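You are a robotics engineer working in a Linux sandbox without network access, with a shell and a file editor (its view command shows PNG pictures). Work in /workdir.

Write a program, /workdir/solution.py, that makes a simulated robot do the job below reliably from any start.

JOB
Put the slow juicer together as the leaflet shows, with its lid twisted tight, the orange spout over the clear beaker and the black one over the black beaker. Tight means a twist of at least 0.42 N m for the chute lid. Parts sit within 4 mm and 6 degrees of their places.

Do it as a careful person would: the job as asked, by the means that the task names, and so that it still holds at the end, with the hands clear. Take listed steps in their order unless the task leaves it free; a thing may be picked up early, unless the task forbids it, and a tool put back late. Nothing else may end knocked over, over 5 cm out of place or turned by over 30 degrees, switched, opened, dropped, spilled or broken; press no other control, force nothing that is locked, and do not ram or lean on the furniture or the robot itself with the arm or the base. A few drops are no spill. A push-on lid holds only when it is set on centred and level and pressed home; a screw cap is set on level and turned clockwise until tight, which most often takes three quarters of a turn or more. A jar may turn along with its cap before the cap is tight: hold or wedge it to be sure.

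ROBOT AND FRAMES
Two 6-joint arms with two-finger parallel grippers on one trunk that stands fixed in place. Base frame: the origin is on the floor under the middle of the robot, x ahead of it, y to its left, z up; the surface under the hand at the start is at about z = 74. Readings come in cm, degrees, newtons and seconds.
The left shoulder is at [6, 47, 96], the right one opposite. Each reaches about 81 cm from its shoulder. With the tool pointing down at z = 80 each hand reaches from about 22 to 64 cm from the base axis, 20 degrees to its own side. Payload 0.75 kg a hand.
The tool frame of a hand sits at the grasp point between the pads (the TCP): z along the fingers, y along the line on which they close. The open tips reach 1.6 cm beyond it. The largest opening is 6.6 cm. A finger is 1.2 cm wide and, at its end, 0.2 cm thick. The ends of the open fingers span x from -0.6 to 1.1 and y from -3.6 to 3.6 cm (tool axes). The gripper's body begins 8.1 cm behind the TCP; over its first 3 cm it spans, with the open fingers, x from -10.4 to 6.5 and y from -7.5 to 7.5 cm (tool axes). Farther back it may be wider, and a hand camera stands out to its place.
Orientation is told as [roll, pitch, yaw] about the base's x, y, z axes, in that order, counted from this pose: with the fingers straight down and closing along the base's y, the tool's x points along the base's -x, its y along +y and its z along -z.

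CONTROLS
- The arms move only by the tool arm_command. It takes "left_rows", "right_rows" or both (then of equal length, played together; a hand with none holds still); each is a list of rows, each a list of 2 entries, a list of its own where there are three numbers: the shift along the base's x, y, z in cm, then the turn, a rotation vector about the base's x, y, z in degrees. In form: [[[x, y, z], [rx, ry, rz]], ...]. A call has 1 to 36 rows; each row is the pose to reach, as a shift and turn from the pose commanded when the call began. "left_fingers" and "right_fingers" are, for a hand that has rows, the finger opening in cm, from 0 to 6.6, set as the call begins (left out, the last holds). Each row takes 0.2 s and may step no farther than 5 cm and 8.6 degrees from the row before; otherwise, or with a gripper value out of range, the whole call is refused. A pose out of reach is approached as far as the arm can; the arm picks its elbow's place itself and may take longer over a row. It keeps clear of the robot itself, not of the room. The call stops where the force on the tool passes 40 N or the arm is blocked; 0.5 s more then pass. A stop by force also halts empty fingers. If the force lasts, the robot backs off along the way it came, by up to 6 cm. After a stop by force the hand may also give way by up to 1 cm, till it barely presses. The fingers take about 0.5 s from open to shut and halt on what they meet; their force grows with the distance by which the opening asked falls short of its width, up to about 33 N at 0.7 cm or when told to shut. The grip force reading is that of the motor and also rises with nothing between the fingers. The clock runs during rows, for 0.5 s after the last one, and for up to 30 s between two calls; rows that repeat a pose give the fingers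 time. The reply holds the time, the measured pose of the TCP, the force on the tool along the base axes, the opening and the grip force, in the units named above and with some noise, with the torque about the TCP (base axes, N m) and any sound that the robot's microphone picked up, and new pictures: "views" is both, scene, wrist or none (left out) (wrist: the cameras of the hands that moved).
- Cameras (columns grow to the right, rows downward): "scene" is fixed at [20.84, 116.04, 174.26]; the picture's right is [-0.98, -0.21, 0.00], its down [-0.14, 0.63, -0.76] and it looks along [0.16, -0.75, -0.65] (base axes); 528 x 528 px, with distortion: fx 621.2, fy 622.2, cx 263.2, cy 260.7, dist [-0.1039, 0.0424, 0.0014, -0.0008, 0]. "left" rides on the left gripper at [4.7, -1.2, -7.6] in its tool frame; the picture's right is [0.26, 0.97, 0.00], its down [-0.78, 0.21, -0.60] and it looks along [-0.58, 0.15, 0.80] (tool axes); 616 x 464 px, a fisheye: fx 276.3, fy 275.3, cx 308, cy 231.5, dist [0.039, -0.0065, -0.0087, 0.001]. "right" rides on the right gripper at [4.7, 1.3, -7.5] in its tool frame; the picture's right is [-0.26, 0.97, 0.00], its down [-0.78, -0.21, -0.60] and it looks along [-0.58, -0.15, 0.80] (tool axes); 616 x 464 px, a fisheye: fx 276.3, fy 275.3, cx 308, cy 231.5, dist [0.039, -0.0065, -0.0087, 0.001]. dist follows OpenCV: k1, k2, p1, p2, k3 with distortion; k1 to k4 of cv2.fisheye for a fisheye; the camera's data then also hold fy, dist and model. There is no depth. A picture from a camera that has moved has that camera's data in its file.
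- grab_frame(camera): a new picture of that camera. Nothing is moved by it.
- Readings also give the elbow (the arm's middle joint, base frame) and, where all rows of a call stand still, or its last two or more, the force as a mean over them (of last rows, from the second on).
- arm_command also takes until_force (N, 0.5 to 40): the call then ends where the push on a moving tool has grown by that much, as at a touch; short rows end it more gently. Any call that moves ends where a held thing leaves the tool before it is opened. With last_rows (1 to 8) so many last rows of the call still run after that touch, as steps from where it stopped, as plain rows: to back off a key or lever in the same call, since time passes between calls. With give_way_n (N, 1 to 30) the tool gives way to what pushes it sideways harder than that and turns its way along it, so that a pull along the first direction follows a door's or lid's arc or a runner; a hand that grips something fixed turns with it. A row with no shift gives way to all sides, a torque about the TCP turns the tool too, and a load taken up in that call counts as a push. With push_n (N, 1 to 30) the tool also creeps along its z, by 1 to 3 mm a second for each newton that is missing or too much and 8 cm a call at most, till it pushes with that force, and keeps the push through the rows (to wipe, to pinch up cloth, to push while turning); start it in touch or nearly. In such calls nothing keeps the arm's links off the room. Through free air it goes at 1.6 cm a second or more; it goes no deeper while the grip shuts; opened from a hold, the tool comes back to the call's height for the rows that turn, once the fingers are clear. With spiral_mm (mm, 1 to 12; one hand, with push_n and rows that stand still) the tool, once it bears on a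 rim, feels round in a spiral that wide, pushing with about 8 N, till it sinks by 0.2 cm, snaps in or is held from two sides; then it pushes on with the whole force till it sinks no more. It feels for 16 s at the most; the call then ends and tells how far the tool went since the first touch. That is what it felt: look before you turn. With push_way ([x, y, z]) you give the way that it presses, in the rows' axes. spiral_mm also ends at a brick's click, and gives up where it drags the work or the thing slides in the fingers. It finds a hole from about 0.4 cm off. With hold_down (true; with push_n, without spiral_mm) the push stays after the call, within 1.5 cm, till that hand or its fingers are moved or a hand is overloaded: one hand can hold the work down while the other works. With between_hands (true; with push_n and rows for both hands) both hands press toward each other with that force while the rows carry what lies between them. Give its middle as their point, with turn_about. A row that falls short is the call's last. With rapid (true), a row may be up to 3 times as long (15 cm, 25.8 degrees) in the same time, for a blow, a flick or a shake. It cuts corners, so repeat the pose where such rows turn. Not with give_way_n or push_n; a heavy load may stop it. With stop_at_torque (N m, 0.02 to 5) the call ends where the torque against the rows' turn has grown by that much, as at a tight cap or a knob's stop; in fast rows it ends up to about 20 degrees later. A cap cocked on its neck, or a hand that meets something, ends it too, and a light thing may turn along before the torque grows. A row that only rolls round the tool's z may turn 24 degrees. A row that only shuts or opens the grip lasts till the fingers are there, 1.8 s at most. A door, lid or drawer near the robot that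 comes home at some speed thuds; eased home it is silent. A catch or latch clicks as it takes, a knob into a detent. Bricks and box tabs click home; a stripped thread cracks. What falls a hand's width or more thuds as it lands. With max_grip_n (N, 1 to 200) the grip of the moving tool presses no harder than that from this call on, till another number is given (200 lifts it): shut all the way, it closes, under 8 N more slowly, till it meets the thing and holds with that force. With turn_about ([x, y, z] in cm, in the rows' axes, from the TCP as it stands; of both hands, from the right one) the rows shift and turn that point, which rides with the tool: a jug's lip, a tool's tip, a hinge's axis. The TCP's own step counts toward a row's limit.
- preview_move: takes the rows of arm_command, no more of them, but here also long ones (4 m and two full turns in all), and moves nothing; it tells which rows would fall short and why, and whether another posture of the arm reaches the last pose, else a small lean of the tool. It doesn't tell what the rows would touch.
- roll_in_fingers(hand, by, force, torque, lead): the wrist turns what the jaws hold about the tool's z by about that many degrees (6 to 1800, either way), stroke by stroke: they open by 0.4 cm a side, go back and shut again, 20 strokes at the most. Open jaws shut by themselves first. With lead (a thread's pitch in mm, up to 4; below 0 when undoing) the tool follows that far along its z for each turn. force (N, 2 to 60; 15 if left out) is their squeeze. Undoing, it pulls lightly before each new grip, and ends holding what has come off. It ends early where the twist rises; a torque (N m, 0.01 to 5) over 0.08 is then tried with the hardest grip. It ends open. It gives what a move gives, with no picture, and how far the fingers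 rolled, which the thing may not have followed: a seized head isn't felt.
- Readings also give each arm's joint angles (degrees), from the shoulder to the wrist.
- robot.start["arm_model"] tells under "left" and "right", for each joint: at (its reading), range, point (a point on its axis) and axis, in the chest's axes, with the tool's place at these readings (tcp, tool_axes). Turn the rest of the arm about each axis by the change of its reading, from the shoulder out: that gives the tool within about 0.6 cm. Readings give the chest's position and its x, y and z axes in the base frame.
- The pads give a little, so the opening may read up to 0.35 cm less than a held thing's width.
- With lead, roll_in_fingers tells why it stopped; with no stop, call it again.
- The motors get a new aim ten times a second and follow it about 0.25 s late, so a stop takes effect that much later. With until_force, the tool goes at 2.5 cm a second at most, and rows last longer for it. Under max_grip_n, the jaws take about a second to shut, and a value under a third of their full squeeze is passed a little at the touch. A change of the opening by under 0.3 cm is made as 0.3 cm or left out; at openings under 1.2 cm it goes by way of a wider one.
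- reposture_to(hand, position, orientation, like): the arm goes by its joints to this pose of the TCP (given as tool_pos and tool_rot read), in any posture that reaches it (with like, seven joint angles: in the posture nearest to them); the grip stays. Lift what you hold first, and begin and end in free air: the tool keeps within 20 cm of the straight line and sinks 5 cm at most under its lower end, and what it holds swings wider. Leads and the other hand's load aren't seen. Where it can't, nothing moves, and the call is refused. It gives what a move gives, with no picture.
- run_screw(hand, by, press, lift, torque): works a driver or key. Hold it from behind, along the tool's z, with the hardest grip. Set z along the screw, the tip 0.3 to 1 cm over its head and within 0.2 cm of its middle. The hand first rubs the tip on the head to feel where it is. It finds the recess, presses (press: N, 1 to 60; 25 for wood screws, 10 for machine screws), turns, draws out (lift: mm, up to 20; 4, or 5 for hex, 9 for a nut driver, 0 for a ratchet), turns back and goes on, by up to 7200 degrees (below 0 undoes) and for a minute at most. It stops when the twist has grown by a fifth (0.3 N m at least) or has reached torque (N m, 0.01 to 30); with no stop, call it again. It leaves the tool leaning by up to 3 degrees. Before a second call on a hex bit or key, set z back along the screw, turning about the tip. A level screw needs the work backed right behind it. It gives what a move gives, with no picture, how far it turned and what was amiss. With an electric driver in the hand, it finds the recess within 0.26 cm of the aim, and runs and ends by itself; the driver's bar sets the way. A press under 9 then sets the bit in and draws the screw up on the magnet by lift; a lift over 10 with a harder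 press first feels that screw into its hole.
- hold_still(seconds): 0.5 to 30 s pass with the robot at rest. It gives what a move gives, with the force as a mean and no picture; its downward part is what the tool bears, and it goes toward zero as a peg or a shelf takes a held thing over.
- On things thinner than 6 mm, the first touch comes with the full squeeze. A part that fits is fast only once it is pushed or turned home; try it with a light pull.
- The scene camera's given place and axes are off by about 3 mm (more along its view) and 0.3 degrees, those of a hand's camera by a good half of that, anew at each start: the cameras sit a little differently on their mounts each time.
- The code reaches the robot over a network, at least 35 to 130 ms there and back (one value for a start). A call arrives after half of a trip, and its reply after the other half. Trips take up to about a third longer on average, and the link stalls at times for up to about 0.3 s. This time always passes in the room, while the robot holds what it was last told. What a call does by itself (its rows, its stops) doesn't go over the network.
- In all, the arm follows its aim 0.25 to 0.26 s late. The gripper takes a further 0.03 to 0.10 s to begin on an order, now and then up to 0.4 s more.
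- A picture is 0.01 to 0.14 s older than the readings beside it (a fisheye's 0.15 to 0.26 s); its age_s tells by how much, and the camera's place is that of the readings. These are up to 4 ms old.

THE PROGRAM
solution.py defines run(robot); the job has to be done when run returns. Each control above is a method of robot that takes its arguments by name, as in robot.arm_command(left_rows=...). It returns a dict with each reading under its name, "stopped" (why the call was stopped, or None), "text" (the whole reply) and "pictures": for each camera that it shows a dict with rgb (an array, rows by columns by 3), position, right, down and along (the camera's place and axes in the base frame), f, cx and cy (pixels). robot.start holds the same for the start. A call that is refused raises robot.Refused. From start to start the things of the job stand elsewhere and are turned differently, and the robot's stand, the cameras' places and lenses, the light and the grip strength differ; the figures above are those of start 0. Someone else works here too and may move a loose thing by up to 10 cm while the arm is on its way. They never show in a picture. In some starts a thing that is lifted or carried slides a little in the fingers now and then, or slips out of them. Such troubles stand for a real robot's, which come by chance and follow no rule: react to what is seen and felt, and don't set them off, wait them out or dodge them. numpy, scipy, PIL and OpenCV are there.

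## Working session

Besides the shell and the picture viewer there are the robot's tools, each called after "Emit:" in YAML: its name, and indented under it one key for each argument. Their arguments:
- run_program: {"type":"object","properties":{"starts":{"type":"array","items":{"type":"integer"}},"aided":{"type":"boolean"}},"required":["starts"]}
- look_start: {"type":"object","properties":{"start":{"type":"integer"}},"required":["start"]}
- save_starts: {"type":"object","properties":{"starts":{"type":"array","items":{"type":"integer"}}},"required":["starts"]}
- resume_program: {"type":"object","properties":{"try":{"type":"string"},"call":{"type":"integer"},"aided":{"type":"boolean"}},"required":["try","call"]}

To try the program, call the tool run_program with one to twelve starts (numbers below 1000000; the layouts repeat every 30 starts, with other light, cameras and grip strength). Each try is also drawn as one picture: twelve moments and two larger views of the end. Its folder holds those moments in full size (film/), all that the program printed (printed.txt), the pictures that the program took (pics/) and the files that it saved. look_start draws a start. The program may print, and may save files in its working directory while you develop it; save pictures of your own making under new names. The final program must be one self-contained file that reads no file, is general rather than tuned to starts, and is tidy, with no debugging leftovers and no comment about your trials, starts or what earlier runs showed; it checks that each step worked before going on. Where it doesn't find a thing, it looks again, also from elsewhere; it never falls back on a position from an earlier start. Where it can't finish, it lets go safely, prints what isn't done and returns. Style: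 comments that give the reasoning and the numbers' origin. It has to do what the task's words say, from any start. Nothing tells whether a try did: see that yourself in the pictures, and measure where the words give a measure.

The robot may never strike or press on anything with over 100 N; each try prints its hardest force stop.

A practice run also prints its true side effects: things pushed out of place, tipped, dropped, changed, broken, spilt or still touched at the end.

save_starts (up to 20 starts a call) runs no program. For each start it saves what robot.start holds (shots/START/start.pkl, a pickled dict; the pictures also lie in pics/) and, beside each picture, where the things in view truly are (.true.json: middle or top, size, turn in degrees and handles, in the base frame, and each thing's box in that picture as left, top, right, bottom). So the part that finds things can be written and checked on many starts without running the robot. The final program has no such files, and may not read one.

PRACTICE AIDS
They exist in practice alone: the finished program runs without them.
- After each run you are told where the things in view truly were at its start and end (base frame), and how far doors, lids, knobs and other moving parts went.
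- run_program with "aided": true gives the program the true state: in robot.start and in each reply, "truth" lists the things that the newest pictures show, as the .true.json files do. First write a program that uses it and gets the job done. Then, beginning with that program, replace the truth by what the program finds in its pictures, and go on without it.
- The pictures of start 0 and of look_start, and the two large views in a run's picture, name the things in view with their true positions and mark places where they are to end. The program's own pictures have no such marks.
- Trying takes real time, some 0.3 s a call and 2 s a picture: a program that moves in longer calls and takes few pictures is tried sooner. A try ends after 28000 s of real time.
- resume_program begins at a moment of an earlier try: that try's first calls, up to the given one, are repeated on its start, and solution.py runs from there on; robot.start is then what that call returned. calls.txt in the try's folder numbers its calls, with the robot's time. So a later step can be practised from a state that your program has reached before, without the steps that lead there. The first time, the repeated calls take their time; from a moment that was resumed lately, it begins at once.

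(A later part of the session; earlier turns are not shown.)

```bash
cd /workdir; cat src/h_job.py
```

```text
# ---------------------------------------------------------------- the job

# Lookouts 34 cm over the table, as (x, y towards the hand's own side, azimuth inwards, tilt).
# The camera's clear part of the picture covers some 50 by 20 cm from there.
LOOKOUTS = [(35, 14, 35, 3), (50, 24, 15, 12), (50, 42, 0, 8), (36, 38, 0, 0)]
MORE_LOOKOUTS = [(30, 24, 70, 0), (46, 12, 50, 20), (60, 30, 20, 28), (44, 56, -20, 8)]
# Where a part is tried as long as it catches on a rim, in cm from where it seems to belong:
# towards the shoulder, and across. An arm that is held back in going down gives way outwards,
# by about 0.4 of that, so the nearer side comes first.
TRIES = [(0.04, 0), (0.12, 0), (0.24, 0), (0.1, 0.22), (0.1, -0.22), (-0.2, 0)]
TIGHT = 0.42  # N m
SEATED = [0.18, 0.18, 0.1, 0.8, 0.8, 4]  # how truly a part lies once it is let go on its seat


class Job:
    def __init__(self, robot):
        arms = [Arm(robot, "left"), Arm(robot, "right")]
        self.world = World(arms)
        self.planner = Planner(self.world)
        self.hands = {arm: Hand(arm, self.world) for arm in arms}
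        self.things = self.world.things
        self.base = self.things["base"]
        self.active = self.hands[arms[0]]
        self.left = list(GRIPS)
        for arm in arms:
            self.world.read(View(robot.start["pictures"][arm.side], arm))

    def hand(self, arm):
        """An arm's hand, with the other one out of its way."""
        if self.active.arm is not arm:
            self.active.park()
            self.active = self.hands[arm]
        return self.active

    def look_out(self, arm, x, y, azimuth, tilt, sought=None):
        hand, out = self.hand(arm), -arm.sign
        hand.travel(pose([x, out * y + 5, TABLE + 34], tool_axes(-out * azimuth, tilt)),
                    fingers=OPEN)
        hand.look(sought)
        return hand.view

    def find(self, thing):
        """Looks from one place after another till a thing shows, the last hand first."""
        arms = sorted(self.hands, key=lambda arm: arm is not self.active.arm)
        for lookouts, arm in itertools.product((LOOKOUTS, MORE_LOOKOUTS), arms):
            for lookout in lookouts:
                if thing.local is None:
                    self.look_out(arm, *lookout, thing)
        if thing.local is None and not (thing is not self.base and self.on_seat(thing)):
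            raise Trouble("the %s is nowhere to be seen" % thing.name)

    def on_seat(self, thing):
        """Whether a part that is not on the table has slid into its place."""
        seat = self.planner.seat(thing)
        hand = self.hand(min(self.hands, key=lambda arm: abs(arm.shoulder[1] - seat[1, 3])))
        for aside in (-25, 25):
            axes = tool_axes(heading(seat[:3, 3] - hand.arm.shoulder) + aside, 25)
            hand.travel(backed(pose(seat[:3, 3] + UP * thing.shape.height, axes), BACK + 5))
            self.world.put(thing, seat, SEATED, self.base)
            if hand.look(thing) and thing.trust > SURE:
                return True
            self.world.forget(thing)
        return False

    def grasp(self, thing, leg):
        """Closes the fingers on a thing, after a look from above and one from close by."""
        hand, grip, world = self.hand(leg.arm), thing.grip, self.world
        above = backed(leg.taking, BACK)
        hand.travel(shifted(above, UP * max(0, TABLE + 12 - above[2, 3])), fingers=OPEN)
        near = np.clip((grip.depth + 0.6) / max(abs(leg.hold[2, 2]), 0.1), 2.5, BACK)
        for distance in (near, 0):
            if thing.holder is None:
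                world.shake(thing, [0.25, 0.25, 0, 0, 0, 1.5])
            if not hand.look(thing):
                world.forget(thing)
                raise Trouble("the %s is not where it was" % thing.name)
            tool = matched(world.frame(thing), leg.hold, leg.taking, 360 if thing.shape.keys else 1)
            moved = step_of(inverse(leg.taking) @ tool)
            if np.linalg.norm(moved[:3]) > 2 or np.linalg.norm(moved[3:]) > 12:
                raise Trouble("the %s has moved" % thing.name)
            hand.straight(backed(tool, distance), pace=2.0 if distance else 1.0,
                          fingers=max(grip.gap, 4.0) if distance else grip.gap)
        hand.settle(tool, 0.15)
        self.close(hand, thing)

    def close(self, hand, thing):
        grip = thing.grip
        hand.fingers(0, max_grip_n=grip.force)
        if grip.gentle or hand.arm.width > grip.width + 0.2:
            hand.arm.wait(1.5)  # a gentle grip shuts slowly, and any may begin late
        for _ in range(3):
            if grip.gentle and hand.arm.width > grip.width + 0.1:  # its tips rub on the table
                hand.straight(shifted(hand.tool, 0.15 * UP))
                hand.arm.wait(1.5)
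        if not grip.least < hand.arm.width < grip.width + 0.4:
            raise Trouble("the fingers have not closed well on the %s" % thing.name)

    def take(self, thing, leg):
        self.grasp(thing, leg)
        hand, lift = self.active, 3.0
        if thing.holder is self.base:
            lift = max(GRIPS[thing.name].entry + 1.5 - self.offset(thing)[2, 3], 1.5)
        self.world.put(thing, self.world.frame(thing), [0.25, 0.25, 0.2, 3, 3, 4], leg.arm)
        hand.straight(shifted(hand.tool, lift * UP))

    def offset(self, thing):
        """A thing's pose in the frame of its seat."""
        return inverse(self.planner.seat(thing)) @ self.world.frame(thing)

    def seated(self, thing):
        """The other parts are centred by what they sit on; a beaker only by the hand, and it
        is allowed the 4 mm of the job less the 1 mm that the pictures may be off."""
        off, middle = self.offset(thing), thing.shape.middle
        shift = apply(off, middle) - middle
        if GRIPS[thing.name].drop:  # little of it shows; the lid will tell if it stands proud
            return shift[2] < 1.0 and np.hypot(*shift[:2]) < 0.8
        return (np.hypot(*shift[:2]) < (0.28 if "beaker" in thing.name else 0.55)
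                and abs(shift[2]) < 0.4 and lean(off) < min(5.5, 17 / thing.shape.radius)
                and not (thing.shape.keys and abs(heading(off[:, 0])) > 6))

    def aim(self, leg, height, aside=(0, 0), spin=0):
        """The tool's pose with the held thing so high over where it is to go."""
        thing = self.active.held
        goal = shifted(self.planner.seat(thing) if leg.spot is None else leg.spot, (*aside, height))
        hold = inverse(self.active.in_hand())
        tool = matched(goal, hold, leg.setting, thing.grip.turn)
        return tool @ inverse(hold) @ pose(axes=about_z(spin)) @ hold

    def watch(self, leg):
        """Looks at the held thing. Each aim allows for a small slide; a large one needs a new
        plan. If it no longer shows at all, it is set down, to be found and taken afresh."""
        hand, thing = self.active, self.active.held
        if not hand.look():
            hand.straight(shifted(hand.tool, 3 * UP))
            if not hand.look():
                self.put_away()
                raise Trouble("the %s does not show in the hand" % thing.name)
        if lean(leg.hold @ hand.in_hand()) > 15:
            raise Trouble("the %s has swung in the fingers" % thing.name)

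    def height(self, leg):
        """How high the held thing's underside is over where it is to go."""
        hand = self.active
        return -hand.miss(self.aim(leg, 0), hand.in_hand()[:3, 3])[2]

    def lower(self, leg, lowest, aside):
        """Lowers the held thing in short steps, each aimed afresh, till it is that low or
        bears on something. The arm then stays behind, with 6 to 25 N to the cm; friction
        alone also holds it back at times, but shows as less than 4 N. A thing in a gentle grip
        swings if it catches at its entry, so there the arm gives up sooner."""
        hand, height = self.active, self.height(leg)
        foot, grip = hand.in_hand()[:3, 3], hand.held.grip
        while height > lowest:
            height = max(height - 0.55, lowest)
            tool = self.aim(leg, height, aside)
            hand.step(tool, foot, touching=True)
            behind, force = -hand.miss(tool, foot)[2], hand.arm.force[2]
            tender = grip.gentle and leg.spot is None and 0 < grip.entry - height - behind < 1
            if behind > (0.5 if tender or force > 13 else 0.7 if force > 4 else 1.3):
                break

    def wind_in(self, leg, aside):
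        """The auger's socket is six-sided and takes the shaft within some 12 degrees. Resting
        on the shaft, the auger is turned to and fro, ever wider, till it has sunk."""
        hand = self.active
        for spin in np.r_[4:16:4, 16:-16:-4, -16:32:4, 32:-33:-4]:
            height = self.height(leg)
            if not 0.5 < height < 3.5:
                break
            hand.play([hand.posture(self.aim(leg, height, aside, spin))], press=4)

    def centre(self, thing):
        """The socket leaves the auger 18 degrees of play either way, and its rounded flight
        shows its turn no better. So it is held lightly and turned by 40 degrees, within which
        it meets the shaft and the fingers slip on it, and then back by 18."""
        hand, place = self.active, self.world.frame(thing)
        start, space = hand.tool, self.planner.space(hand.arm, thing, thing.grip, True)
        way = min((1, -1), key=lambda way: space.cost([swung(start, place, way * 28)]))
        hand.fingers(0, max_grip_n=12)
        for angles in (range(-4, -13, -4), range(-8, 29, 4), range(25, 9, -3)):
            hand.play([hand.posture(swung(start, place, way * angle)) for angle in angles])

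    def insert(self, leg, entry, drop):
        """Brings the held thing down; where it catches, looks again and tries a little aside."""
        hand, thing = self.active, self.active.held
        height, lowest = entry + 0.5, drop - 0.25 if drop else -0.9
        down = drop + thing.grip.slack
        inwards = about_z(heading(hand.arm.shoulder - leg.setting[:3, 3]))
        for aside in TRIES @ inwards[:2, :2].T:
            tool = self.aim(leg, height, aside)
            hand.straight(tool)
            hand.settle(tool, 0.1, hand.in_hand()[:3, 3])
            self.lower(leg, lowest, aside)
            if thing.shape.bead and leg.spot is None:
                self.wind_in(leg, aside)
            self.world.jolt()
            if self.height(leg) > down:
                self.watch(leg)
            if self.height(leg) < down:
                if drop:  # nothing guides it as it falls
                    hand.settle(self.aim(leg, lowest), 0.08, hand.in_hand()[:3, 3])
                return
            height = self.height(leg) + 0.9
        raise Trouble("the %s does not go down" % thing.name)

    def set_down(self, thing, leg):
        hand, grip, world = self.active, thing.grip, self.world
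        entry, drop = (grip.entry, grip.drop) if leg.spot is None else (0.3, 0)
        self.watch(leg)
        over = self.aim(leg, entry + 3)
        hand.travel(hand.vantage(over, self.things[grip.on]) if leg.spot is None else over)
        self.watch(leg)
        hand.travel(self.aim(leg, entry + 1.5))
        self.watch(leg)
        self.insert(leg, entry, drop)
        if thing.shape.bead and leg.spot is None:
            self.centre(thing)
        place = self.aim(leg, 0) @ hand.in_hand()
        place = place @ pose(axes=about_z(heading((inverse(place) @ world.frame(thing))[:, 0])))
        hand.fingers(grip.gap, max_grip_n=200)
        if leg.spot is None:
            world.put(thing, place, SEATED, self.base)
        else:
            world.put(thing, place, rest(place) + [0.3, 0.3, 0, 0, 0, 4])
        self.withdraw(thing)

    def withdraw(self, thing):
        """Draws the fingers back, and looks at the thing that they have let go."""
        hand = self.active
        hand.straight(backed(hand.tool, 3), pace=0.8)
        hand.straight(backed(hand.tool, BACK - 3), fingers=OPEN)
        for _ in range(3):
            if hand.look(thing):
                return
            if thing.local is not None:
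                hand.travel(hand.vantage(shifted(hand.tool, 4 * UP), thing))
        self.world.forget(thing)
        raise Trouble("the %s does not show where it was put" % thing.name)

    def put_away(self):
        """Sets the held thing down by feel: on a free place, or else right where it is."""
        hand, thing = self.active, self.active.held
        try:
            leg = self.planner.way_out(thing)
            hand.travel(self.aim(leg, 4))
            self.lower(leg, -2, (0, 0))
        except Trouble:
            fall = self.world.frame(thing)[2, 3] - TABLE + 1
            hand.arm.follow(hand.line(shifted(hand.tool, -fall * UP), 0.8), until_force=10)
        self.let_go()

    def let_go(self):
        """Opens the fingers and draws them back, as the thing may still stand between them."""
        hand = self.active
        if hand.held:
            self.world.forget(hand.held)
        hand.fingers(min(hand.arm.width + 1.7, OPEN), max_grip_n=200)
        with contextlib.suppress(Trouble):
            hand.straight(backed(hand.tool, 3), pace=0.8)

    def recover(self):
        """Frees the hand after a mishap; it keeps what it still holds."""
        hand = self.active
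        hand.arm.wait(1.0)  # emptied fingers take that to shut
        if not hand.held or hand.arm.width < hand.held.grip.least:
            self.let_go()
        for _ in range(6):
            if hand.space().clearance(hand.arm.q) > 1.0:
                break
            way = UP if hand.held else -hand.tool[:3, 2]
            with contextlib.suppress(Trouble):
                hand.straight(shifted(hand.tool, 2 * way))

    def fit(self, thing):
        """Brings a part to its seat, in as many carries as that takes."""
        for _ in range(10):
            try:
                if thing.holder in self.hands and thing.grip.gentle:
                    self.put_away()  # once it has slid in that grip, it swings at every move
                if thing.local is None:
                    self.find(thing)
                if thing.holder is self.base and self.seated(thing):
                    return self.settle(thing)
                leg = self.planner.next_leg(thing)
                if leg is None:
                    if thing.holder in self.hands:
                        self.put_away()
                    elif thing.holder is None:  # something else may have been taken for it
                        self.world.forget(thing)
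                    raise Trouble("no hand can bring the %s to its place" % thing.name)
                if thing.holder is not leg.arm:
                    self.take(thing, leg)
                self.set_down(thing, leg)
            except Trouble as trouble:
                print("Trying again:", trouble)
                self.recover()
        raise Trouble("the %s is not in its place" % thing.name)

    def settle(self, thing, sunk=0):
        """A seated part stands level at a known height, which helps the later pictures."""
        off = self.offset(thing)
        place = pose([*apply(off, thing.shape.middle)[:2], -sunk], about_z(heading(off[:, 0])))
        self.world.put(thing, self.planner.seat(thing) @ place, [0.12, 0.12, 0.06, 0.4, 0.4, 2],
                       self.base)

    def fasten(self):
        """Gets the lid tight; after a mishap it is first put right again, if need be."""
        lid = self.things["lid"]
        for _ in range(3):
            try:
                return self.tighten()
            except Trouble as trouble:
                print("Trying again:", trouble)
                self.recover()
                self.fit(lid)
        raise Trouble("the lid does not get tight")

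    def tighten(self):
        """Screws the lid down in strokes. The chamber's spout comes up against the base's rim,
        which keeps it from turning along, and a press keeps it from riding up there.

        The wrist's friction adds some 0.14 N m to the reading, give or take 0.15. The twist
        grows by 0.02 N m a degree, so the lid is turned on for 14 degrees after it first reads
        tight, unless it reads 0.3 more, as it does at the thread's end."""
        lid = self.things["lid"]
        leg, arc = self.planner.stroke(lid)
        self.grasp(lid, leg)
        hand, peak, beyond, total = self.active, 0, 0, 0

        def turned(angle, up=0):
            return hand.posture(shifted(swung(start, self.world.frame(lid), angle), up * UP))

        def done():
            return beyond >= 14 or peak > TIGHT + 0.3 or total > 240

        while True:
            start, angle = hand.tool, 0
            while angle < arc and not done():
                step = 6 if peak < 0.12 else 3 if peak < TIGHT else 2
                angle, total = angle + step, total + step
                hand.play([turned(-angle)], press=min(8 + 30 * peak, 24))
                twist = hand.arm.torque[2] - 0.14
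                beyond += step * (peak > TIGHT and twist > TIGHT - 0.1)
                peak = max(peak, twist)
            if done():
                break
            hand.fingers(OPEN)
            hand.play([turned(a, 0.5) for a in np.r_[-angle:0:5.0, 0]])
            hand.look(lid)
            tool = matched(self.world.frame(lid), leg.hold, leg.taking, 1)
            hand.straight(tool)
            hand.settle(tool, 0.2)
            self.close(hand, lid)
        start = hand.tool
        hand.play([hand.arm.q, turned(1.5)])  # the strain goes out before the fingers open
        hand.fingers(OPEN)
        self.world.jolt()
        self.withdraw(lid)
        if peak < TIGHT:
            raise Trouble("the lid turns freely")
        self.settle(lid, 0.3)

    def assemble(self):
        views = [self.look_out(arm, *lookout) for arm in self.hands for lookout in LOOKOUTS]
        self.find(self.base)
        self.world.place_leaflet(views)
        for name in GRIPS:
            self.fit(self.things[name])
            if name == "lid":
                self.fasten()
            self.left.remove(name)

    def leave(self):
        """Sets down what the hand may still hold, and takes the hand away."""
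        for _ in range(4):
            try:
                if self.active.held:
                    self.put_away()
                return self.active.park()
            except Trouble as trouble:
                print("Trying again:", trouble)
                self.recover()


def run(robot):
    job = Job(robot)
    try:
        job.assemble()
    except Trouble as trouble:
        print("Stopped: %s. Not done: %s." % (trouble, ", ".join(job.left)))
        job.recover()
    job.leave()
```

```bash
cd /workdir; cat pl.py; echo ------; cat pl2.py; echo -----; cat t25.py; echo ----; cat ed.py; cat build.sh; cat src/dbg.py
```

```text
from replay import *
d=glob.glob('runs/%s_start%s'%(sys.argv[1],sys.argv[2]))[0]
L,W,a,v=load('%s/look%03d.pkl'%(d,int(sys.argv[3]))); W.read(v,W.things.get(L['asked']))
for t in W.known(): print(t.name, t.holder and (getattr(t.holder,'name',None) or t.holder.side), W.frame(t)[:3,3], '%.2f'%t.trust)
for a in W.arms: print(a.side,W.mean[W.joints[a]])
P=Planner(W); th=W.things[sys.argv[4]]; holds=P.holds(th)
seat=shifted(P.seat(th),UP*GRIPS[th.name].drop)
c1=P.costs(th,holds,W.frame(th),False); c2=P.costs(th,holds,seat,True)
for (arm,h),x,y in zip(holds,c1,c2): print(arm.side,round(180-lean(h)),'%.1f %.1f'%(x.min(),y.min()))
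------
from replay import *
f=sys.argv[1]; st=pickle.load(open(f,'rb'))
arms=[Arm(Fake(_st0:=pickle.load(open('shots/0/start.pkl','rb'))),s) for s in('left','right')]
for name,sl in (('pulp beaker',90),('pusher',85),('strainer',180),('strainer',83),('auger',90),('auger',113)):
  for ang in (0,60,120,180,240,300) if sl<180 else (0,):
    W=World(arms); thaw(W,st); P=Planner(W); th=W.things[name]; th.fell=True; p=W.frame(th)[:3,3]*[1,1,0]+UP*TABLE
    W.put(th,pose(p)@th.shape.resting(about_z(ang)@about_y(sl)),[.1]*6); out='%s %d %d %s:'%(name,sl,ang,p[:2].round())
    for k in range(4):
        t0=time.time(); leg=P.next_leg(th)
        if leg is None: out+=' NONE %.0fs'%(time.time()-t0); break
        out+=' | %s c%.1f h%.0f %.0f>%.0f %s %.0fs'%(leg.arm.side[0],leg.cost,180-lean(leg.hold),180-lean(leg.taking),180-lean(leg.setting),'seat' if leg.spot is None else 'lean%.0f'%lean(leg.spot),time.time()-t0)
        if leg.spot is None: break
        W.put(th,leg.spot,[.1]*6)
    print(out,flush=True)
-----
import glob,re,sys
import numpy as np
from collections import defaultdict
R=defaultdict(list)
for d in sorted(sum([glob.glob('runs/%s_start*'%r) for r in sys.argv[1:]],[])):
    try: L=open(d+'/log.txt').read().split('\n')
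    except: continue
    rec=None
    for i,l in enumerate(L):
        if l.startswith('== ['):
            rec=None
            if 'stroke' in l: continue
            cur=l.split(']')[1].split(':')[0].strip(); tilt=int(l.split('tilt ')[1].split()[0])
            if 'lean' not in l and tilt in (10,20,30,38,45,51,56): rec=dict(d=d[5:].replace('_start',':'),tries=0,err=None,bad=0,w=0); R[cur,tilt].append(rec)
        if rec is None: continue
        if ' down (' in l:
            if not rec['tries']:
                e=re.search(r'err \[(.*?)\]',L[i-1]); rec['err']=e and np.array(e.group(1).split(),float)
                m=re.search(r'lean ([\d.]+) err.*truelean (\d+)',L[i-1]); rec['dl']=m and abs(float(m.group(1))-float(m.group(2)))
            rec['tries']+=1
        if 'NOT SEATED' in l or ('Trying' in l and rec['tries']): rec['bad']=1
for k in sorted(R):
    v=[r for r in R[k] if r['err'] is not None]
    if not v: continue
    e=np.array([np.hypot(*r['err'][:2]) for r in v])
    print('%-13s %2d n%3d xy mean %.2f max %.2f  dlean max %.1f retry %d bad %s'%(*k,len(v),e.mean(),e.max(),max(r['dl'] for r in v),sum(r['tries']>1 for r in v),[r['d'] for r in v if r['bad']]))
----
def edit(f,*pairs):
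    s=open(f).read()
    for a,b in zip(pairs[::2],pairs[1::2]):
        assert s.count(a)==1,(f,a,s.count(a))
        s=s.replace(a,b)
    open(f,'w').write(s)
def between(f,a,b,new):
    s=open(f).read(); i=s.index(a); j=s.index(b,i) if b else len(s)
    open(f,'w').write(s[:i]+new+s[j:])
#!/bin/bash
# build.sh [extra files]  -> solution.py ; lib.py = without extras
cd /workdir; cat src/[a-z]_*.py > lib.py; cat lib.py "$@" > solution.py


# ================= development hooks
import pickle, traceback
np.set_printoptions(precision=2, suppress=True, linewidth=200, floatmode='fixed')
TN={'juice beaker':'juice beaker','pulp beaker':'pulp beaker','seal':'shaft seal','chamber':'juicing chamber','cage':'wiper cage','strainer':'strainer cone','auger':'auger','funnel':'feed funnel','pusher':'food pusher','lid':'chute lid','base':'slow juicer base'}
class Spy:
    def __init__(s, robot):
        s.r=robot; s.start=robot.start; s.Refused=robot.Refused; s.n=0; s.truth={t['name']:t for t in robot.start.get('truth',[])}; s.now={}; s.t=0
    def __getattr__(s, name):
        def call(**kw):
            rep=getattr(s.r,name)(**kw); s.n+=1; s.t=rep.get('t',s.t); s.last=rep
            if rep.get('stopped'): print('  [%d] STOPPED'%s.n, rep['stopped'])
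            for k in rep:
                if 'reach' in k or 'sound' in k or 'hear' in k: print('  [%d] NOTE'%s.n,k,rep[k])
            if name=='grab_frame':
                s.picture=rep['pictures'][kw['camera']]; s.now={t['name']:t for t in rep.get('truth',[])}; s.truth.update(s.now)
            return rep
        return call
def freeze(world):
    name=lambda h: None if h is None else getattr(h,'side',None) or h.name
    return dict(mean=world.mean.copy(),cover=world.cover.copy(),bare=np.packbits(world.bare),q={a.side:(a.q.copy(),a.width,a.lag.copy(),a.mount,world.last[a]) for a in world.arms},things={n:(name(t.holder),t.local) for n,t in world.things.items()},trust={n:t.trust for n,t in world.things.items()},fell=[n for n,t in world.things.items() if t.fell])
def thaw(world,st):
    arms={a.side:a for a in world.arms}; world.mean=st['mean'].copy(); world.cover=st['cover'].copy(); world.bare=np.unpackbits(st['bare'])[:world.bare.size].reshape(world.bare.shape)>0
    for s,(q,w,lag,mount,last) in st['q'].items(): a=arms[s]; a.q,a.width,a.lag,a.mount=q,w,lag,mount; world.last[a]=last
    for n,(h,l) in st['things'].items(): world.things[n].holder=arms.get(h) or world.things.get(h); world.things[n].local=l; world.things[n].fell=n in st.get('fell',()); world.things[n].trust=st.get('trust',{}).get(n,.9*(l is not None))
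def true_foot(spy,n):
    t=spy.truth.get(TN[n]); return None if t is None else np.array(t['centre'])
FOCUS=[None]
_read=World.read
def read(self,view,focus=None):
    spy=view.arm.robot; st=freeze(self); fits=_read(self,view,focus)
    if isinstance(spy,Spy) and spy.n:
        pickle.dump(dict(state=st,side=view.arm.side,picture=spy.picture,truth=spy.now,asked=focus and focus.name,focus=FOCUS[0]),open('look%03d.pkl'%spy.n,'wb'))
        out='  [%d] t%.0f look %s:'%(spy.n,spy.t,view.arm.side[0])+' '.join('%s%.0f/%.0f'%(t.name[:4],100*f.share,100*f.sharp) for t,f in fits.items() if t.holder is not None or t.name in('base',FOCUS[0]))
        th=self.things.get(FOCUS[0]); b=self.things['base']
        if th is not None and th.local is not None and b.local is not None:
            mid=lambda t:apply(self.frame(t),UP*t.shape.height/2)
            rel=mid(th)-mid(b); out+=' | rel %s lean %.1f'%(rel+UP*6.75,lean(self.frame(th)))
            if TN[th.name] in spy.now and TN['base'] in spy.truth:
                t=spy.now[TN[th.name]]; out+=' err %s truelean %s'%(rel-(np.array(t['centre'])-true_foot(spy,'base')),t['tilt'])
                if not th.shape.round: out+=' yaw %.1f/%s'%(heading(self.frame(th)[:,0]),t['yaw'])
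            if th.holder is view.arm: out+=' w%.2f'%view.arm.width
            if FOCUS[0]=='lid' and 'juicing chamber' in spy.now: c=spy.now['juicing chamber']; out+=' | cham %s y%s t%s est y%.1f lid %s y%s'%(c['centre'],c['yaw'],c['tilt'],heading(self.frame(self.things['chamber'])[:,0]),spy.truth['chute lid']['centre'],spy.truth['chute lid']['yaw'])
        print(out)
    return fits
World.read=read
_next=Planner.next_leg
def next_leg(self,thing):
    leg=_next(self,thing); FOCUS[0]=thing.name
    if leg is None: print('== no leg for',thing.name,self.world.frame(thing)[:3,2:].T); return None
    t0,t1=leg.taking,leg.setting
    print('== [%d] %s: %s tilt %d az %d>%d cost %.1f %s'%(leg.arm.robot.n,thing.name,leg.arm.side,round(180-lean(leg.hold)),heading(t0[:,2]),heading(t1[:,2]),leg.cost,'' if leg.spot is None else '%s lean %.0f'%(leg.spot[:2,3],lean(leg.spot))))
    pickle.dump(dict(freeze(self.world),truth=leg.arm.robot.truth),open('state%03d.pkl'%leg.arm.robot.n,'wb'))
    return leg
Planner.next_leg=next_leg

MOVES=[]
_follow=Arm.follow
def follow(self,path,fingers=None,lead=1.0,**kw):
    q0,l0,s0=self.q.copy(),self.lag.copy(),self.strain.copy(); r=_follow(self,path,fingers,lead,**kw)
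    pickle.dump(dict(n=self.robot.n,side=self.side,q0=q0,lag0=l0,strain0=s0,path=np.array(path),lead=lead,lag1=self.lag.copy(),strain1=self.strain.copy(),q=self.q.copy(),force=self.force,torque=self.torque,width=self.width,grip=self.squeeze,stopped=r,short=False,kw=kw),open('moves.pkl','ab'))
    if kw.get('press'): print('    [%d] press %.0f az %.1f z %.2f F %s T %s w%.2f'%(self.robot.n,kw['press'],heading(self.forward(self.q)[:,2]),self.forward(self.q)[2,3],self.force,self.torque,self.width))
    return r
Arm.follow=follow
def resumed(robot,run,call):
    spy=Spy(robot); now=robot.start; spy.start=pickle.load(open('/workdir/shots/0/start.pkl','rb')); job=Job(spy); spy.n=call
    st=pickle.load(open('/workdir/runs/%s/state%03d.pkl'%(run,call),'rb')); thaw(job.world,st); spy.truth=st.get('truth',{})
    job.active=min(job.hands.values(),key=lambda h:abs(h.tool[1,3]))
    return job

_lower=Job.lower
def lower(self,leg,lowest,aside):
    hand=self.active; log=[]; step=hand.step
    def spy(tool,foot,**kw): step(tool,foot,**kw); m=hand.miss(tool,foot); log.append('%.1f(%.0f,%.0f,%.0f|%.0f)'%(self.height(leg),*(10*m),hand.arm.force[2]))
    hand.step=spy
    try: _lower(self,leg,lowest,aside)
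    finally: del hand.step; print('   [%d] down'%hand.arm.robot.n,'(0, 0)' if np.hypot(*aside)<.06 else '(%.2f, %.2f)'%tuple(aside),' '.join(log),'F',hand.arm.force)
Job.lower=lower
_seated=Job.seated
def seated(self,thing):
    ok=_seated(self,thing); off=self.offset(thing); m=UP*thing.shape.height/2; t=self.active.arm.robot.truth.get(TN[thing.name],{})
    print('   %s %s off %s lean %.1f yaw %.1f | true %s tilt %s yaw %s'%('SEATED' if ok else 'NOT SEATED',thing.name,apply(off,m)-m,lean(off),heading(off[:,0]),t.get('centre'),t.get('tilt'),t.get('yaw'))); return ok
Job.seated=seated
_stroke=Planner.stroke
def stroke(self,lid):
    leg,arc=_stroke(self,lid); print('== [%d] stroke %s tilt %d az %d arc %d cost %.1f'%(leg.arm.robot.n,leg.arm.side,round(180-lean(leg.taking)),heading(leg.taking[:,2]),arc,leg.cost))
    pickle.dump(dict(freeze(self.world),truth=leg.arm.robot.truth),open('state%03d.pkl'%leg.arm.robot.n,'wb')); return leg,arc
Planner.stroke=stroke

_wind=Job.wind_in
def wind_in(self,leg,aside):
    h=self.height(leg); _wind(self,leg,aside); print('   [%d] wind %.1f > %.1f'%(self.active.arm.robot.n,h,self.height(leg)))
Job.wind_in=wind_in
import sys
_run=run
def run(robot):
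    out=sys.stdout; sys.stdout=open('log.txt','w',buffering=1); spy=Spy(robot)
    try: _run(spy)
    except Exception: traceback.print_exc(file=sys.stdout)
    print('END calls %d t %.0f'%(spy.n,spy.t)); sys.stdout=out
    L=open('log.txt').read().split('\n'); print('\n'.join(l[:90] for l in L[-2:]))
```

```bash
cd /workdir; cat src/g_hand.py; cat src/e_world.py
```

```text
# ---------------------------------------------------------------- moving and looking

class Hand:
    """An arm in terms of true poses, as the filter knows them."""

    def __init__(self, arm, world):
        self.arm, self.world = arm, world
        self.view = None  # its camera's last picture

    @property
    def tool(self):
        return self.world.frame(self.arm)

    @property
    def held(self):
        return next((t for t in self.world.known() if t.holder is self.arm), None)

    def in_hand(self):
        return inverse(self.tool) @ self.world.frame(self.held)

    def space(self, **exceptions):
        held = self.held and (self.held.shape, self.in_hand())
        return Space(self.world, self.arm, self.arm.width if held else OPEN, held, **exceptions)

    def posture(self, tool):
        q = self.world.joints_for(self.arm, tool)
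        if self.arm.room(q) < -9:
            raise Trouble("the %s hand can't reach there" % self.arm.side)
        return q

    def play(self, path, **options):
        reason = self.arm.follow(path, **options)
        if reason:
            raise Trouble("the %s hand did not get there: %s" % (self.arm.side, reason))

    def travel(self, tool, **options):
        """Goes to a pose through free space."""
        self.play(self.space().route(self.arm.q, self.posture(tool)), **options)

    def line(self, tool, pace=1.5):
        """Postures along a straight line, so many cm apart, the last step shorter."""
        start = self.tool
        step = step_of(inverse(start) @ tool)
        rows = int(max(np.linalg.norm(step[:3]) / pace, np.linalg.norm(step[3:]) / 4)) + 1
        shares = np.r_[np.arange(1, rows + 1) / (rows + 0.3), 1] if rows > 1 else [1]
        return [self.posture(start @ nudge(share * step)) for share in shares]

    def straight(self, tool, pace=1.5, **options):
        self.play(self.line(tool, pace), **options)

    def miss(self, tool, point):
        """From where a point of the tool is to where it would be at this pose."""
        return apply(tool, point) - apply(self.tool, point)

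    def step(self, tool, point, **options):
        self.play([self.arm.short_step(self.posture(tool), point)], lead=0.85, **options)

    def settle(self, tool, within, point=(0, 0, 1)):
        """Friction leaves the hand a mm or three off; small steps take up the rest."""
        for _ in range(5):
            if np.linalg.norm(self.miss(tool, point) * [1, 1, 0.5]) < within:
                break
            self.step(tool, point, touching=True)

    def fingers(self, opening, **options):
        self.arm.follow([self.arm.q], fingers=opening, **options)

    def look(self, focus=None):
        """Whether a thing, or the one in the hand, was seen. A picture is up to 0.26 s old,
        so the hand first stands still for longer."""
        self.arm.wait(0.5)
        picture = self.arm.robot.grab_frame(camera=self.arm.side)["pictures"][self.arm.side]
        self.view, focus = View(picture, self.arm), focus or self.held
        if self.held:
            self.world.shake(self.held, [0.1, 0.1, 0.1, 1.5, 1.5, 1.5])
        return focus in self.world.read(self.view, focus)

    def sight(self, tool, thing):
        """How well a thing would show from a pose: its edges in sight, the nearer the better."""
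        now, self.arm.q = self.arm.q, self.posture(tool)
        place = inverse(self.world.camera(self.arm)) @ self.world.frame(thing)
        others = self.world.in_the_way(self.arm, thing, place)
        self.arm.q = now
        edges = self.view.in_sight(thing.shape, place, others)[0]
        return np.sqrt(len(edges)) / np.linalg.norm(place[:3, 3])

    def vantage(self, tool, thing):
        """The pose near a given one from which a thing shows best, past what the hand holds."""
        ahead, space = unit(tool[:3, 2] * [1, 1, 0]), self.space()
        shifts = [aside * np.cross(UP, ahead) - back * ahead + up * UP for aside, back, up
                  in itertools.product((-10, -6, -3, 0, 3, 6, 10), (0, 3, 7), (0, 4))]
        worth = [self.sight(shifted(tool, shift), thing) * (1 - 0.025 * np.linalg.norm(shift))
                 if space.cost([shifted(tool, shift)]) < 12 else 0 for shift in shifts]
        return shifted(tool, shifts[np.argmax(worth)]) if max(worth) else tool

    def park(self):
        out = -self.arm.sign
        if np.linalg.norm(self.tool[:3, 3] - [30, out * 50, 108]) > 5:
            self.travel(pose([30, out * 50, 108], tool_axes(0, 0)))


# ---------------------------------------------------------------- where things are

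TABLE = 74.0
GRID = np.dstack(np.broadcast_arrays(*np.mgrid[16:90:0.6, -70:82:0.6], TABLE))
SURE = 0.8  # a part that is taken for a similar one fits with a quality of 0.7 or so
FLAT = np.array([0, 0, 0.03, 0.2, 0.2, 0])  # how truly a part stands on the table
ASLANT = np.array([0, 0, 0.2, 3, 3, 5])  # and how truly it lies there
# The leaflet is an A3 sheet that leans back; its origin is the middle of its foot.
LEAFLET = np.array([(0, -21, 0), (0, 21, 0), (13.5, 21, 26.5), (13.5, -21, 26.5)])


def lies(place):
    return bool(30 < lean(place) < 150)


def rest(place):
    return ASLANT if lies(place) else FLAT


class Thing:
    """A part. Its pose is kept relative to its holder: an arm, the base, or None (the room)."""

    def __init__(self, name, slot):
        self.name, self.shape, self.slot = name, SHAPES[name], slot
        self.holder = self.local = self.grip = None
        self.trust = 0  # the quality of its last fits
        self.fell = False  # it has slipped from a hand, and need not be upright


class World:
    """A Kalman filter over the parts' poses and the arms' errors.

    The hands truly lie degrees away from where they are read, nearly as if each joint had a
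    fixed offset. Every fitted part tells of these offsets, and of its camera's mounting.
    """

    def __init__(self, arms):
        self.arms = arms
        slots = (slice(k, k + 6) for k in itertools.count(0, 6))
        self.joints = {arm: next(slots) for arm in arms}
        self.mounts = {arm: next(slots) for arm in arms}
        self.things = {name: Thing(name, next(slots)) for name in SHAPES}
        self.mean = np.zeros(next(slots).start)
        self.cover = np.zeros((len(self.mean),) * 2)
        self.last = {arm: arm.q for arm in arms}
        self.bare = np.zeros(GRID.shape[:2], bool)
        self.leaflet = pose((200, 0, 0))  # out of everyone's way until it is found
        for arm in arms:
            self.loosen(self.joints[arm], [1.2, 1.0, 1.2, 3.0, 2.5, 2.5])
            self.loosen(self.mounts[arm], [0.12, 0.12, 0.15, 0.2, 0.2, 0.2])

    def loosen(self, slot, deviations):
        self.cover[slot, slot] += np.diag(deviations) ** 2

    def shake(self, thing, deviations):
        """Adds doubt to a thing's pose, along the room's axes."""
        place, pivot = self.frame(thing), self.pivot(thing)
        self.cover[thing.slot, thing.slot] += doubt(deviations, place, pivot)

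    def pivot(self, thing):
        """The point about which a thing would turn: between the pads, or else its middle."""
        if thing.holder in self.arms:
            return apply(inverse(self.frame(thing)) @ self.frame(thing.holder), UP)
        return thing.shape.middle

    def put(self, thing, place, deviations, holder=None):
        """Forgets where a thing was and takes it to be at this pose."""
        thing.holder = holder
        thing.local = inverse(self.frame(holder)) @ place
        self.mean[thing.slot] = self.cover[thing.slot] = self.cover[:, thing.slot] = 0
        self.shake(thing, deviations)

    def jolt(self):
        """A touch may shift the base a little, and the parts on it within their play."""
        base = self.things["base"]
        self.shake(base, [0.07, 0.07, 0, 0, 0, 0.2])
        for thing in self.known():
            if thing.holder is base:
                self.shake(thing, [0.05, 0.05, 0.02, 0.2, 0.2, 1])

    def forget(self, thing):
        thing.fell |= thing.holder in self.arms
        thing.holder, thing.local, thing.trust = None, None, 0

    def frame(self, what, mean=None):
        """The true pose of a thing or of an arm's tool."""
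        mean = self.mean if mean is None else mean
        if what is None:
            return np.eye(4)
        if what in self.joints:
            return what.forward(what.q + mean[self.joints[what]])
        return self.frame(what.holder, mean) @ what.local @ nudge(mean[what.slot])

    def camera(self, arm, mean=None):
        mean = self.mean if mean is None else mean
        return self.frame(arm, mean) @ arm.mount @ nudge(mean[self.mounts[arm]])

    def joints_for(self, arm, tool):
        """The readings at which the tool truly has this pose, or None."""
        q = arm.backward(tool)
        return None if q is None else q - self.mean[self.joints[arm]]

    def known(self):
        return [thing for thing in self.things.values() if thing.local is not None]

    def drift(self, arm):
        """The offsets change a little with the posture: some 0.3 degrees over a long move."""
        travel = np.abs(arm.q - self.last[arm]).max()
        self.loosen(self.joints[arm], np.full(6, 0.02 + 0.03 * np.sqrt(travel)))
        self.last[arm] = arm.q

    def expect(self, arm, thing):
        """A thing's pose before a camera, and how it changes with the filter's state."""
        def seen(mean):
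            return inverse(self.camera(arm, mean)) @ self.frame(thing, mean)

        guess = seen(self.mean)
        slots, link = [self.mounts[arm], self.joints[arm]], thing
        while isinstance(link, Thing):
            slots, link = slots + [link.slot], link.holder
        change = np.zeros((6, len(self.mean)))
        for k in np.r_[tuple(slots)]:
            mean = self.mean.copy()
            mean[k] += 0.01
            change[:, k] = step_of(inverse(guess) @ seen(mean)) / 0.01
        return guess, change

    def sure(self):
        return [thing for thing in self.known() if thing.holder or thing.trust > SURE]

    def in_the_way(self, arm, thing, guess, among=None):
        """The other things that may hide some of it, with their poses before the camera."""
        def bearing(shape, place):
            middle = apply(place, shape.middle)
            size = np.hypot(shape.reach, shape.height / 2) / np.linalg.norm(middle)
            return unit(middle), np.arcsin(min(size, 1))

        back, others = inverse(self.camera(arm)), []
        way, size = bearing(thing.shape, guess)
        for other in self.known() if among is None else among:
            place = back @ self.frame(other)
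            other_way, other_size = bearing(other.shape, place)
            if other is not thing and np.arccos(min(way @ other_way, 1)) < size + other_size:
                others.append((other.shape, place))
        return others

    def match(self, view, thing):
        """Fits a thing where the filter expects it, within its doubt."""
        guess, change = self.expect(view.arm, thing)
        spread = change @ self.cover @ change.T + self.noise(thing, guess)
        if thing.shape.round:
            spread[5] = spread[:, 5] = 0
            spread[5, 5] = 1e-4
        shape = thing.shape
        if thing.name == "seal" and thing.holder is view.arm:  # rubber gives between the pads
            across = self.frame(view.arm)[:3, 1] @ self.frame(thing)[:3, :3]
            squash = 1 - view.arm.width / (2 * shape.radius)
            shape = Stack([(shape, pose(axes=np.eye(3) - squash * np.outer(across, across)))])
        match = Match(view, shape, guess, spread, self.in_the_way(view.arm, thing, guess))
        match.change = change
        return match

    def match_stack(self, view):
        """Fits the base with all that is on it, which brings the single fits near enough."""
        base = self.things["base"]
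        parts = [thing for thing in self.known() if thing.holder is base]
        if not parts:
            return
        guess, change = self.expect(view.arm, base)
        back, camera = inverse(self.frame(base)), inverse(self.camera(view.arm))
        stack = Stack([(thing.shape, back @ self.frame(thing)) for thing in [base, *parts]])
        others = [(thing.shape, camera @ self.frame(thing)) for thing in self.known()
                  if thing is not base and thing not in parts]
        noise = np.diag([0.12, 0.12, 0.12, 0.5, 0.5, 1]) ** 2
        fit = Match(view, stack, guess, change @ self.cover @ change.T + noise, others)
        if fit.holds():
            self.update(change, noise, fit)

    def strayed(self, thing, wide, far):
        """Poses to which a thing may have got: near by, and the auger's all round. If it is
        far off in a hand, it has slid towards the tips and swung about them."""
        place, dice = self.frame(thing), np.random.default_rng(0)
        pivot = pose(apply(place, self.pivot(thing)))
        spins = range(0, 360, 45) if thing.shape.bead else [0]
        for spin, k in itertools.product(spins, range(16 // len(spins))):
            jog = pivot @ nudge(dice.normal(0, wide) * (k > 0)) @ inverse(pivot)
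            yield jog @ place @ pose(axes=about_z(spin))
        if far and thing.holder in self.arms:
            tips = self.frame(thing.holder) @ pose((0.4, 0, 1.2))
            for swing, slide in itertools.product(range(-48, 49, 16), (0.5, 1.8)):
                yield tips @ pose(axes=about_y(swing)) @ inverse(tips) @ shifted(place, -slide * UP)

    def regain(self, view, thing, first):
        """Fits a thing that may have slid in the fingers or got stuck on its way down, from
        many guesses. Keeps the best if it clearly beats the first."""
        wide = [0.4, 0.4, 0.7, 8, 8, 8]
        if thing.holder is None:
            wide = rest(self.frame(thing)) + [0.4, 0.4, 0, 0, 0, 6]
        elif thing.holder not in self.arms and thing.shape.height > 2.5 * thing.shape.radius:
            wide[3:5] = 2, 2  # a slender part that is deep in its bore can hardly lean
        before = thing.local, self.mean.copy(), self.cover.copy()
        # Among the many rims of the stack, some wrong pose always fits a little better.
        mark = first.close + 0.11 if thing.holder is self.things["base"] else 0
        best = max(mark, first.close * first.holds() + 0.02), None, first
        for guess in self.strayed(thing, wide, not first.holds()):
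            self.put(thing, guess, np.multiply(wide, [0.7] * 5 + [1.5]), thing.holder)
            fit = self.match(view, thing)
            if fit.holds() and fit.close > best[0]:
                best = fit.close, (thing.local, self.mean.copy(), self.cover.copy()), fit
        thing.local, self.mean, self.cover = best[1] or before
        return best[2]

    @staticmethod
    def noise(thing, guess):
        """What a fit is off by at best: half a pixel sideways, and in range what half a pixel
        and 0.1 mm make of the part's apparent size (the lens has 276 px to the radian)."""
        eye = inverse(guess)[:3, 3] - thing.shape.middle
        pixel = np.linalg.norm(eye) / 276
        noise = np.diag(np.repeat([0.02 + pixel / 2, 0.3 + 25 * pixel / thing.shape.reach], 3)) ** 2
        noise[:3, :3] += np.outer(eye, eye) * ((0.01 + pixel / 2) / thing.shape.radius) ** 2
        return noise

    def learn(self, thing, match):
        self.update(match.change, self.noise(thing, match.guess), match)

    def update(self, change, noise, match):
        """The filter's update, in information form since a fit may leave some ways open."""
        spread = change @ self.cover @ change.T + noise
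        gain = self.cover @ change.T @ np.linalg.inv(np.eye(6) + match.weight @ spread)
        self.mean = self.mean + gain @ match.pull
        cover = self.cover - gain @ match.weight @ change @ self.cover
        self.cover = (cover + cover.T) / 2

    def columns(self, thing):
        """Upright cylinders (x, y, top, radius) that enclose a thing."""
        place, shape = self.frame(thing), thing.shape
        if lean(place) > 30:
            radius = np.hypot(shape.reach, shape.height / 2)
            return [(*apply(place, shape.middle) + UP * shape.reach, radius)]
        return [(*apply(place, (x, 0, top)), radius) for x, radius, top in shape.bulk]

    def apart(self, thing, points):
        """How far points lie from a thing, seen from above."""
        return np.min([np.linalg.norm(points[..., :2] - (x, y), axis=-1) - radius
                       for x, y, _, radius in self.columns(thing)], axis=0)

    def overlooks(self, arm, points):
        """Whether a camera looks down on points by 20 degrees at least. At a flatter angle
        things run into each other and into the background, and their range is a guess."""
        return unit(self.camera(arm)[:3, 3] - points)[..., 2] > np.sin(np.radians(20))

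    def candidates(self, view, thing, stance, count):
        """The few places on the table at which a thing's colour shows best."""
        back = inverse(self.camera(view.arm))
        colour, points = thing.shape.sole if lean(stance) > 150 else thing.shape.mark
        points = apply(stance, points)
        wide = np.hypot(*apply(stance, thing.shape.skin)[:, :2].T).max()
        around = circle((wide if lies(stance) else thing.shape.radius) + 1.3,
                        points[:, 2].mean(), 16)
        near = view.share_of(colour, apply(back, GRID[:, :, None] + points[::6]))[0] > 0.3
        inside, shown = view.share_of(colour, apply(back, GRID[near][:, None] + points))
        outside = view.share_of(colour, apply(back, GRID[near][:, None] + around))[0]
        worth = np.zeros(near.shape)
        worth[near] = (inside - 0.8 * outside) * (shown > 0.6)
        worth = cv2.GaussianBlur(worth, (0, 0), 0.7) * self.overlooks(view.arm, GRID)
        for other in self.sure():
            if other is not thing and other.holder not in self.arms:
                worth[self.apart(other, GRID) < thing.shape.radius / 2] = 0
        peaks = (worth == maximum_filter(worth, 7)) & (worth > 0.25)
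        return [back @ pose(place) @ stance
                for place in GRID[peaks][np.argsort(-worth[peaks])[:count]]]

    def turnings(self, view, thing, guess):
        """The turns of a guess that are worth trying, and by how much each may be off."""
        now = heading((self.camera(view.arm) @ guess)[:, 0])
        if thing.name == "base":  # it faces the robot, with the juice to the right
            return np.arange(-126, -50, 18) - now, 7
        if not thing.shape.keys:
            return ([0], 0.01) if thing.shape.round else ([0, 120, 240], 30)
        turns = np.arange(0, 360, 6)
        worth = np.array([sum(weight * np.prod(view.share_of(
            colour, apply(guess @ pose(axes=about_z(a)), key[:, :3])))
            for colour, key, weight in thing.shape.keys) for a in turns])
        best = heading(sum(toward(a) for a in turns[worth > worth.max() - 0.1]))
        return best + np.array([-30, -15, 0, 15, 30]), 7

    def spot(self, view, thing):
        """The best fit of a thing anywhere on the table in this picture, as (worth, fit)."""
        def fitted(guess, spin):
            # The colour places it to a cm across the view; the camera's pose may be degrees
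            # off, which also makes the range doubtful by some per cent.
            eye, place = inverse(guess)[:3, 3], self.camera(view.arm) @ guess
            spread = doubt([0.7, 0.7, 0.7, 3, 3, 12 * lies(place)], place, shape.middle)
            spread[:3, :3] += np.outer(eye, eye) * 0.05**2
            spread[5, 5] += spin**2
            others = self.in_the_way(view.arm, thing, guess, self.sure())
            return Match(view, shape, guess, spread, others)

        shape, fits = thing.shape, []
        guesses = self.candidates(view, thing, np.eye(4), 5)
        for stance in shape.fallen() if thing.fell else ():
            guesses += self.candidates(view, thing, stance, 2)
        for guess in guesses:
            for _ in range(2):
                turns, spin = self.turnings(view, thing, guess)
                fit = max((fitted(guess @ pose(axes=about_z(angle)), spin) for angle in turns),
                          key=lambda match: match.close)
                guess = fit.pose
            # Among so many more guesses a wrong one fits better, so they have to do more.
            fallen = lean(self.camera(view.arm) @ fit.pose) > 30
            fits.append((fit.likeness() - 0.12 * fallen, fit))
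        return max(fits, key=lambda pair: pair[0], default=(0, None))

    def adopt(self, view, thing, fit):
        """Takes a thing to rest on the table where it was spotted, unless another one fits
        there better; one that fits worse was taken for it. Tells whether it did."""
        camera, shape = self.camera(view.arm), thing.shape
        place = camera @ fit.pose
        axes, height = place[:3, :3], apply(shape.resting(place[:3, :3]), shape.middle)[2]
        if not lies(place):
            axes = about_z(heading(place[:, 0])) @ turn([180 * (lean(place) > 90), 0, 0])
            height = shape.height / 2
        ray = apply(place, shape.middle) - camera[:3, 3]
        middle = camera[:3, 3] + ray * (TABLE + height - camera[2, 3]) / ray[2]
        rivals = [other for other in self.known() if other is not thing and other.holder is None
                  and self.apart(other, middle) < shape.radius / 2]
        if any(other.trust > fit.quality() - 0.05 for other in [thing, *rivals]):
            return False
        for other in rivals:
            self.forget(other)
        self.put(thing, pose(middle - axes @ shape.middle, axes), rest(place) + [3, 3, 0, 0, 0, 5])
        fit.guess, fit.change = self.expect(view.arm, thing)
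        fit.pull = fit.weight @ step_of(inverse(fit.guess) @ fit.pose)
        self.learn(thing, fit)
        thing.trust = fit.quality()
        return True

    def read(self, view, focus=None):
        """Learns from all known things that show, with most care from one of them, and looks
        for those that are missing or in doubt. Gives the things that it saw."""
        self.drift(view.arm)
        self.match_stack(view)
        fits = {}
        for thing in sorted(self.known(), key=lambda t: (t is focus, -t.shape.reach)):
            if thing.holder in self.arms and thing.holder is not view.arm:
                continue
            fit = self.match(view, thing)
            good = 1 if thing.shape.bead else 0.68 if thing.holder in self.arms else 0.85
            if thing is focus and fit.quality() < good:
                fit = self.regain(view, thing, fit)
            # A thing in the hand fills the picture, so that no clutter can pass for it.
            if fit.holds() or (thing.holder in self.arms and fit.quality() > 0.53):
                self.learn(thing, fit)
                fits[thing] = fit
            plain = fit.shown > 0.6 and self.overlooks(view.arm, self.frame(thing)[:3, 3])
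            if plain or thing is focus:
                thing.trust = fit.holds() * ((thing.trust or fit.quality()) + fit.quality()) / 2
        missed = [thing for thing in self.things.values() if thing not in self.sure()]
        while missed:
            # The likest first: it then keeps a similar part from being taken for it.
            found = {thing: self.spot(view, thing) for thing in missed}
            missed = sorted((t for t in missed if found[t][0] > 0.56), key=lambda t: found[t][0])
            if missed:
                thing = missed.pop()
                if self.adopt(view, thing, found[thing][1]):
                    fits[thing] = found[thing][1]
        self.map_table(view)
        return {thing: fit for thing, fit in fits.items() if thing.local is not None}

    def map_table(self, view):
        """Notes where bare table shows."""
        view.back = inverse(self.camera(view.arm))
        self.bare |= view.at(view.colours, view.project(apply(view.back, GRID))) == TOP

    def place_leaflet(self, views):
        """Takes the leaflet to stand where its outline meets most edges, behind the base."""
        outline = np.vstack([line(a, b)[3::6, :6] for a, b in zip(LEAFLET, np.roll(LEAFLET, 1, 0))])
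        spots = np.mgrid[8:34:0.8, -20:45:0.8, :1].reshape(3, -1).T
        spots += self.frame(self.things["base"])[:3, 3]
        best = -np.inf
        for axes in map(about_z, range(-18, 19, 2)):
            points, worth = spots[:, None] + outline[:, :3] @ axes.T, 0
            for view in views:
                pixels, ahead = (view.project(apply(view.back, points + step))
                                 for step in (0, 0.1 * outline[:, 3:] @ axes.T))
                near = 1 / (1 + (view.gap(pixels, (ahead - pixels)[..., ::-1] * [1, -1]) / 4) ** 2)
                worth += (view.at(view.free, pixels) * (near - 0.4)).sum(1)
            if worth.max() > best:
                best, self.leaflet = worth.max(), pose(spots[worth.argmax()], axes)
```

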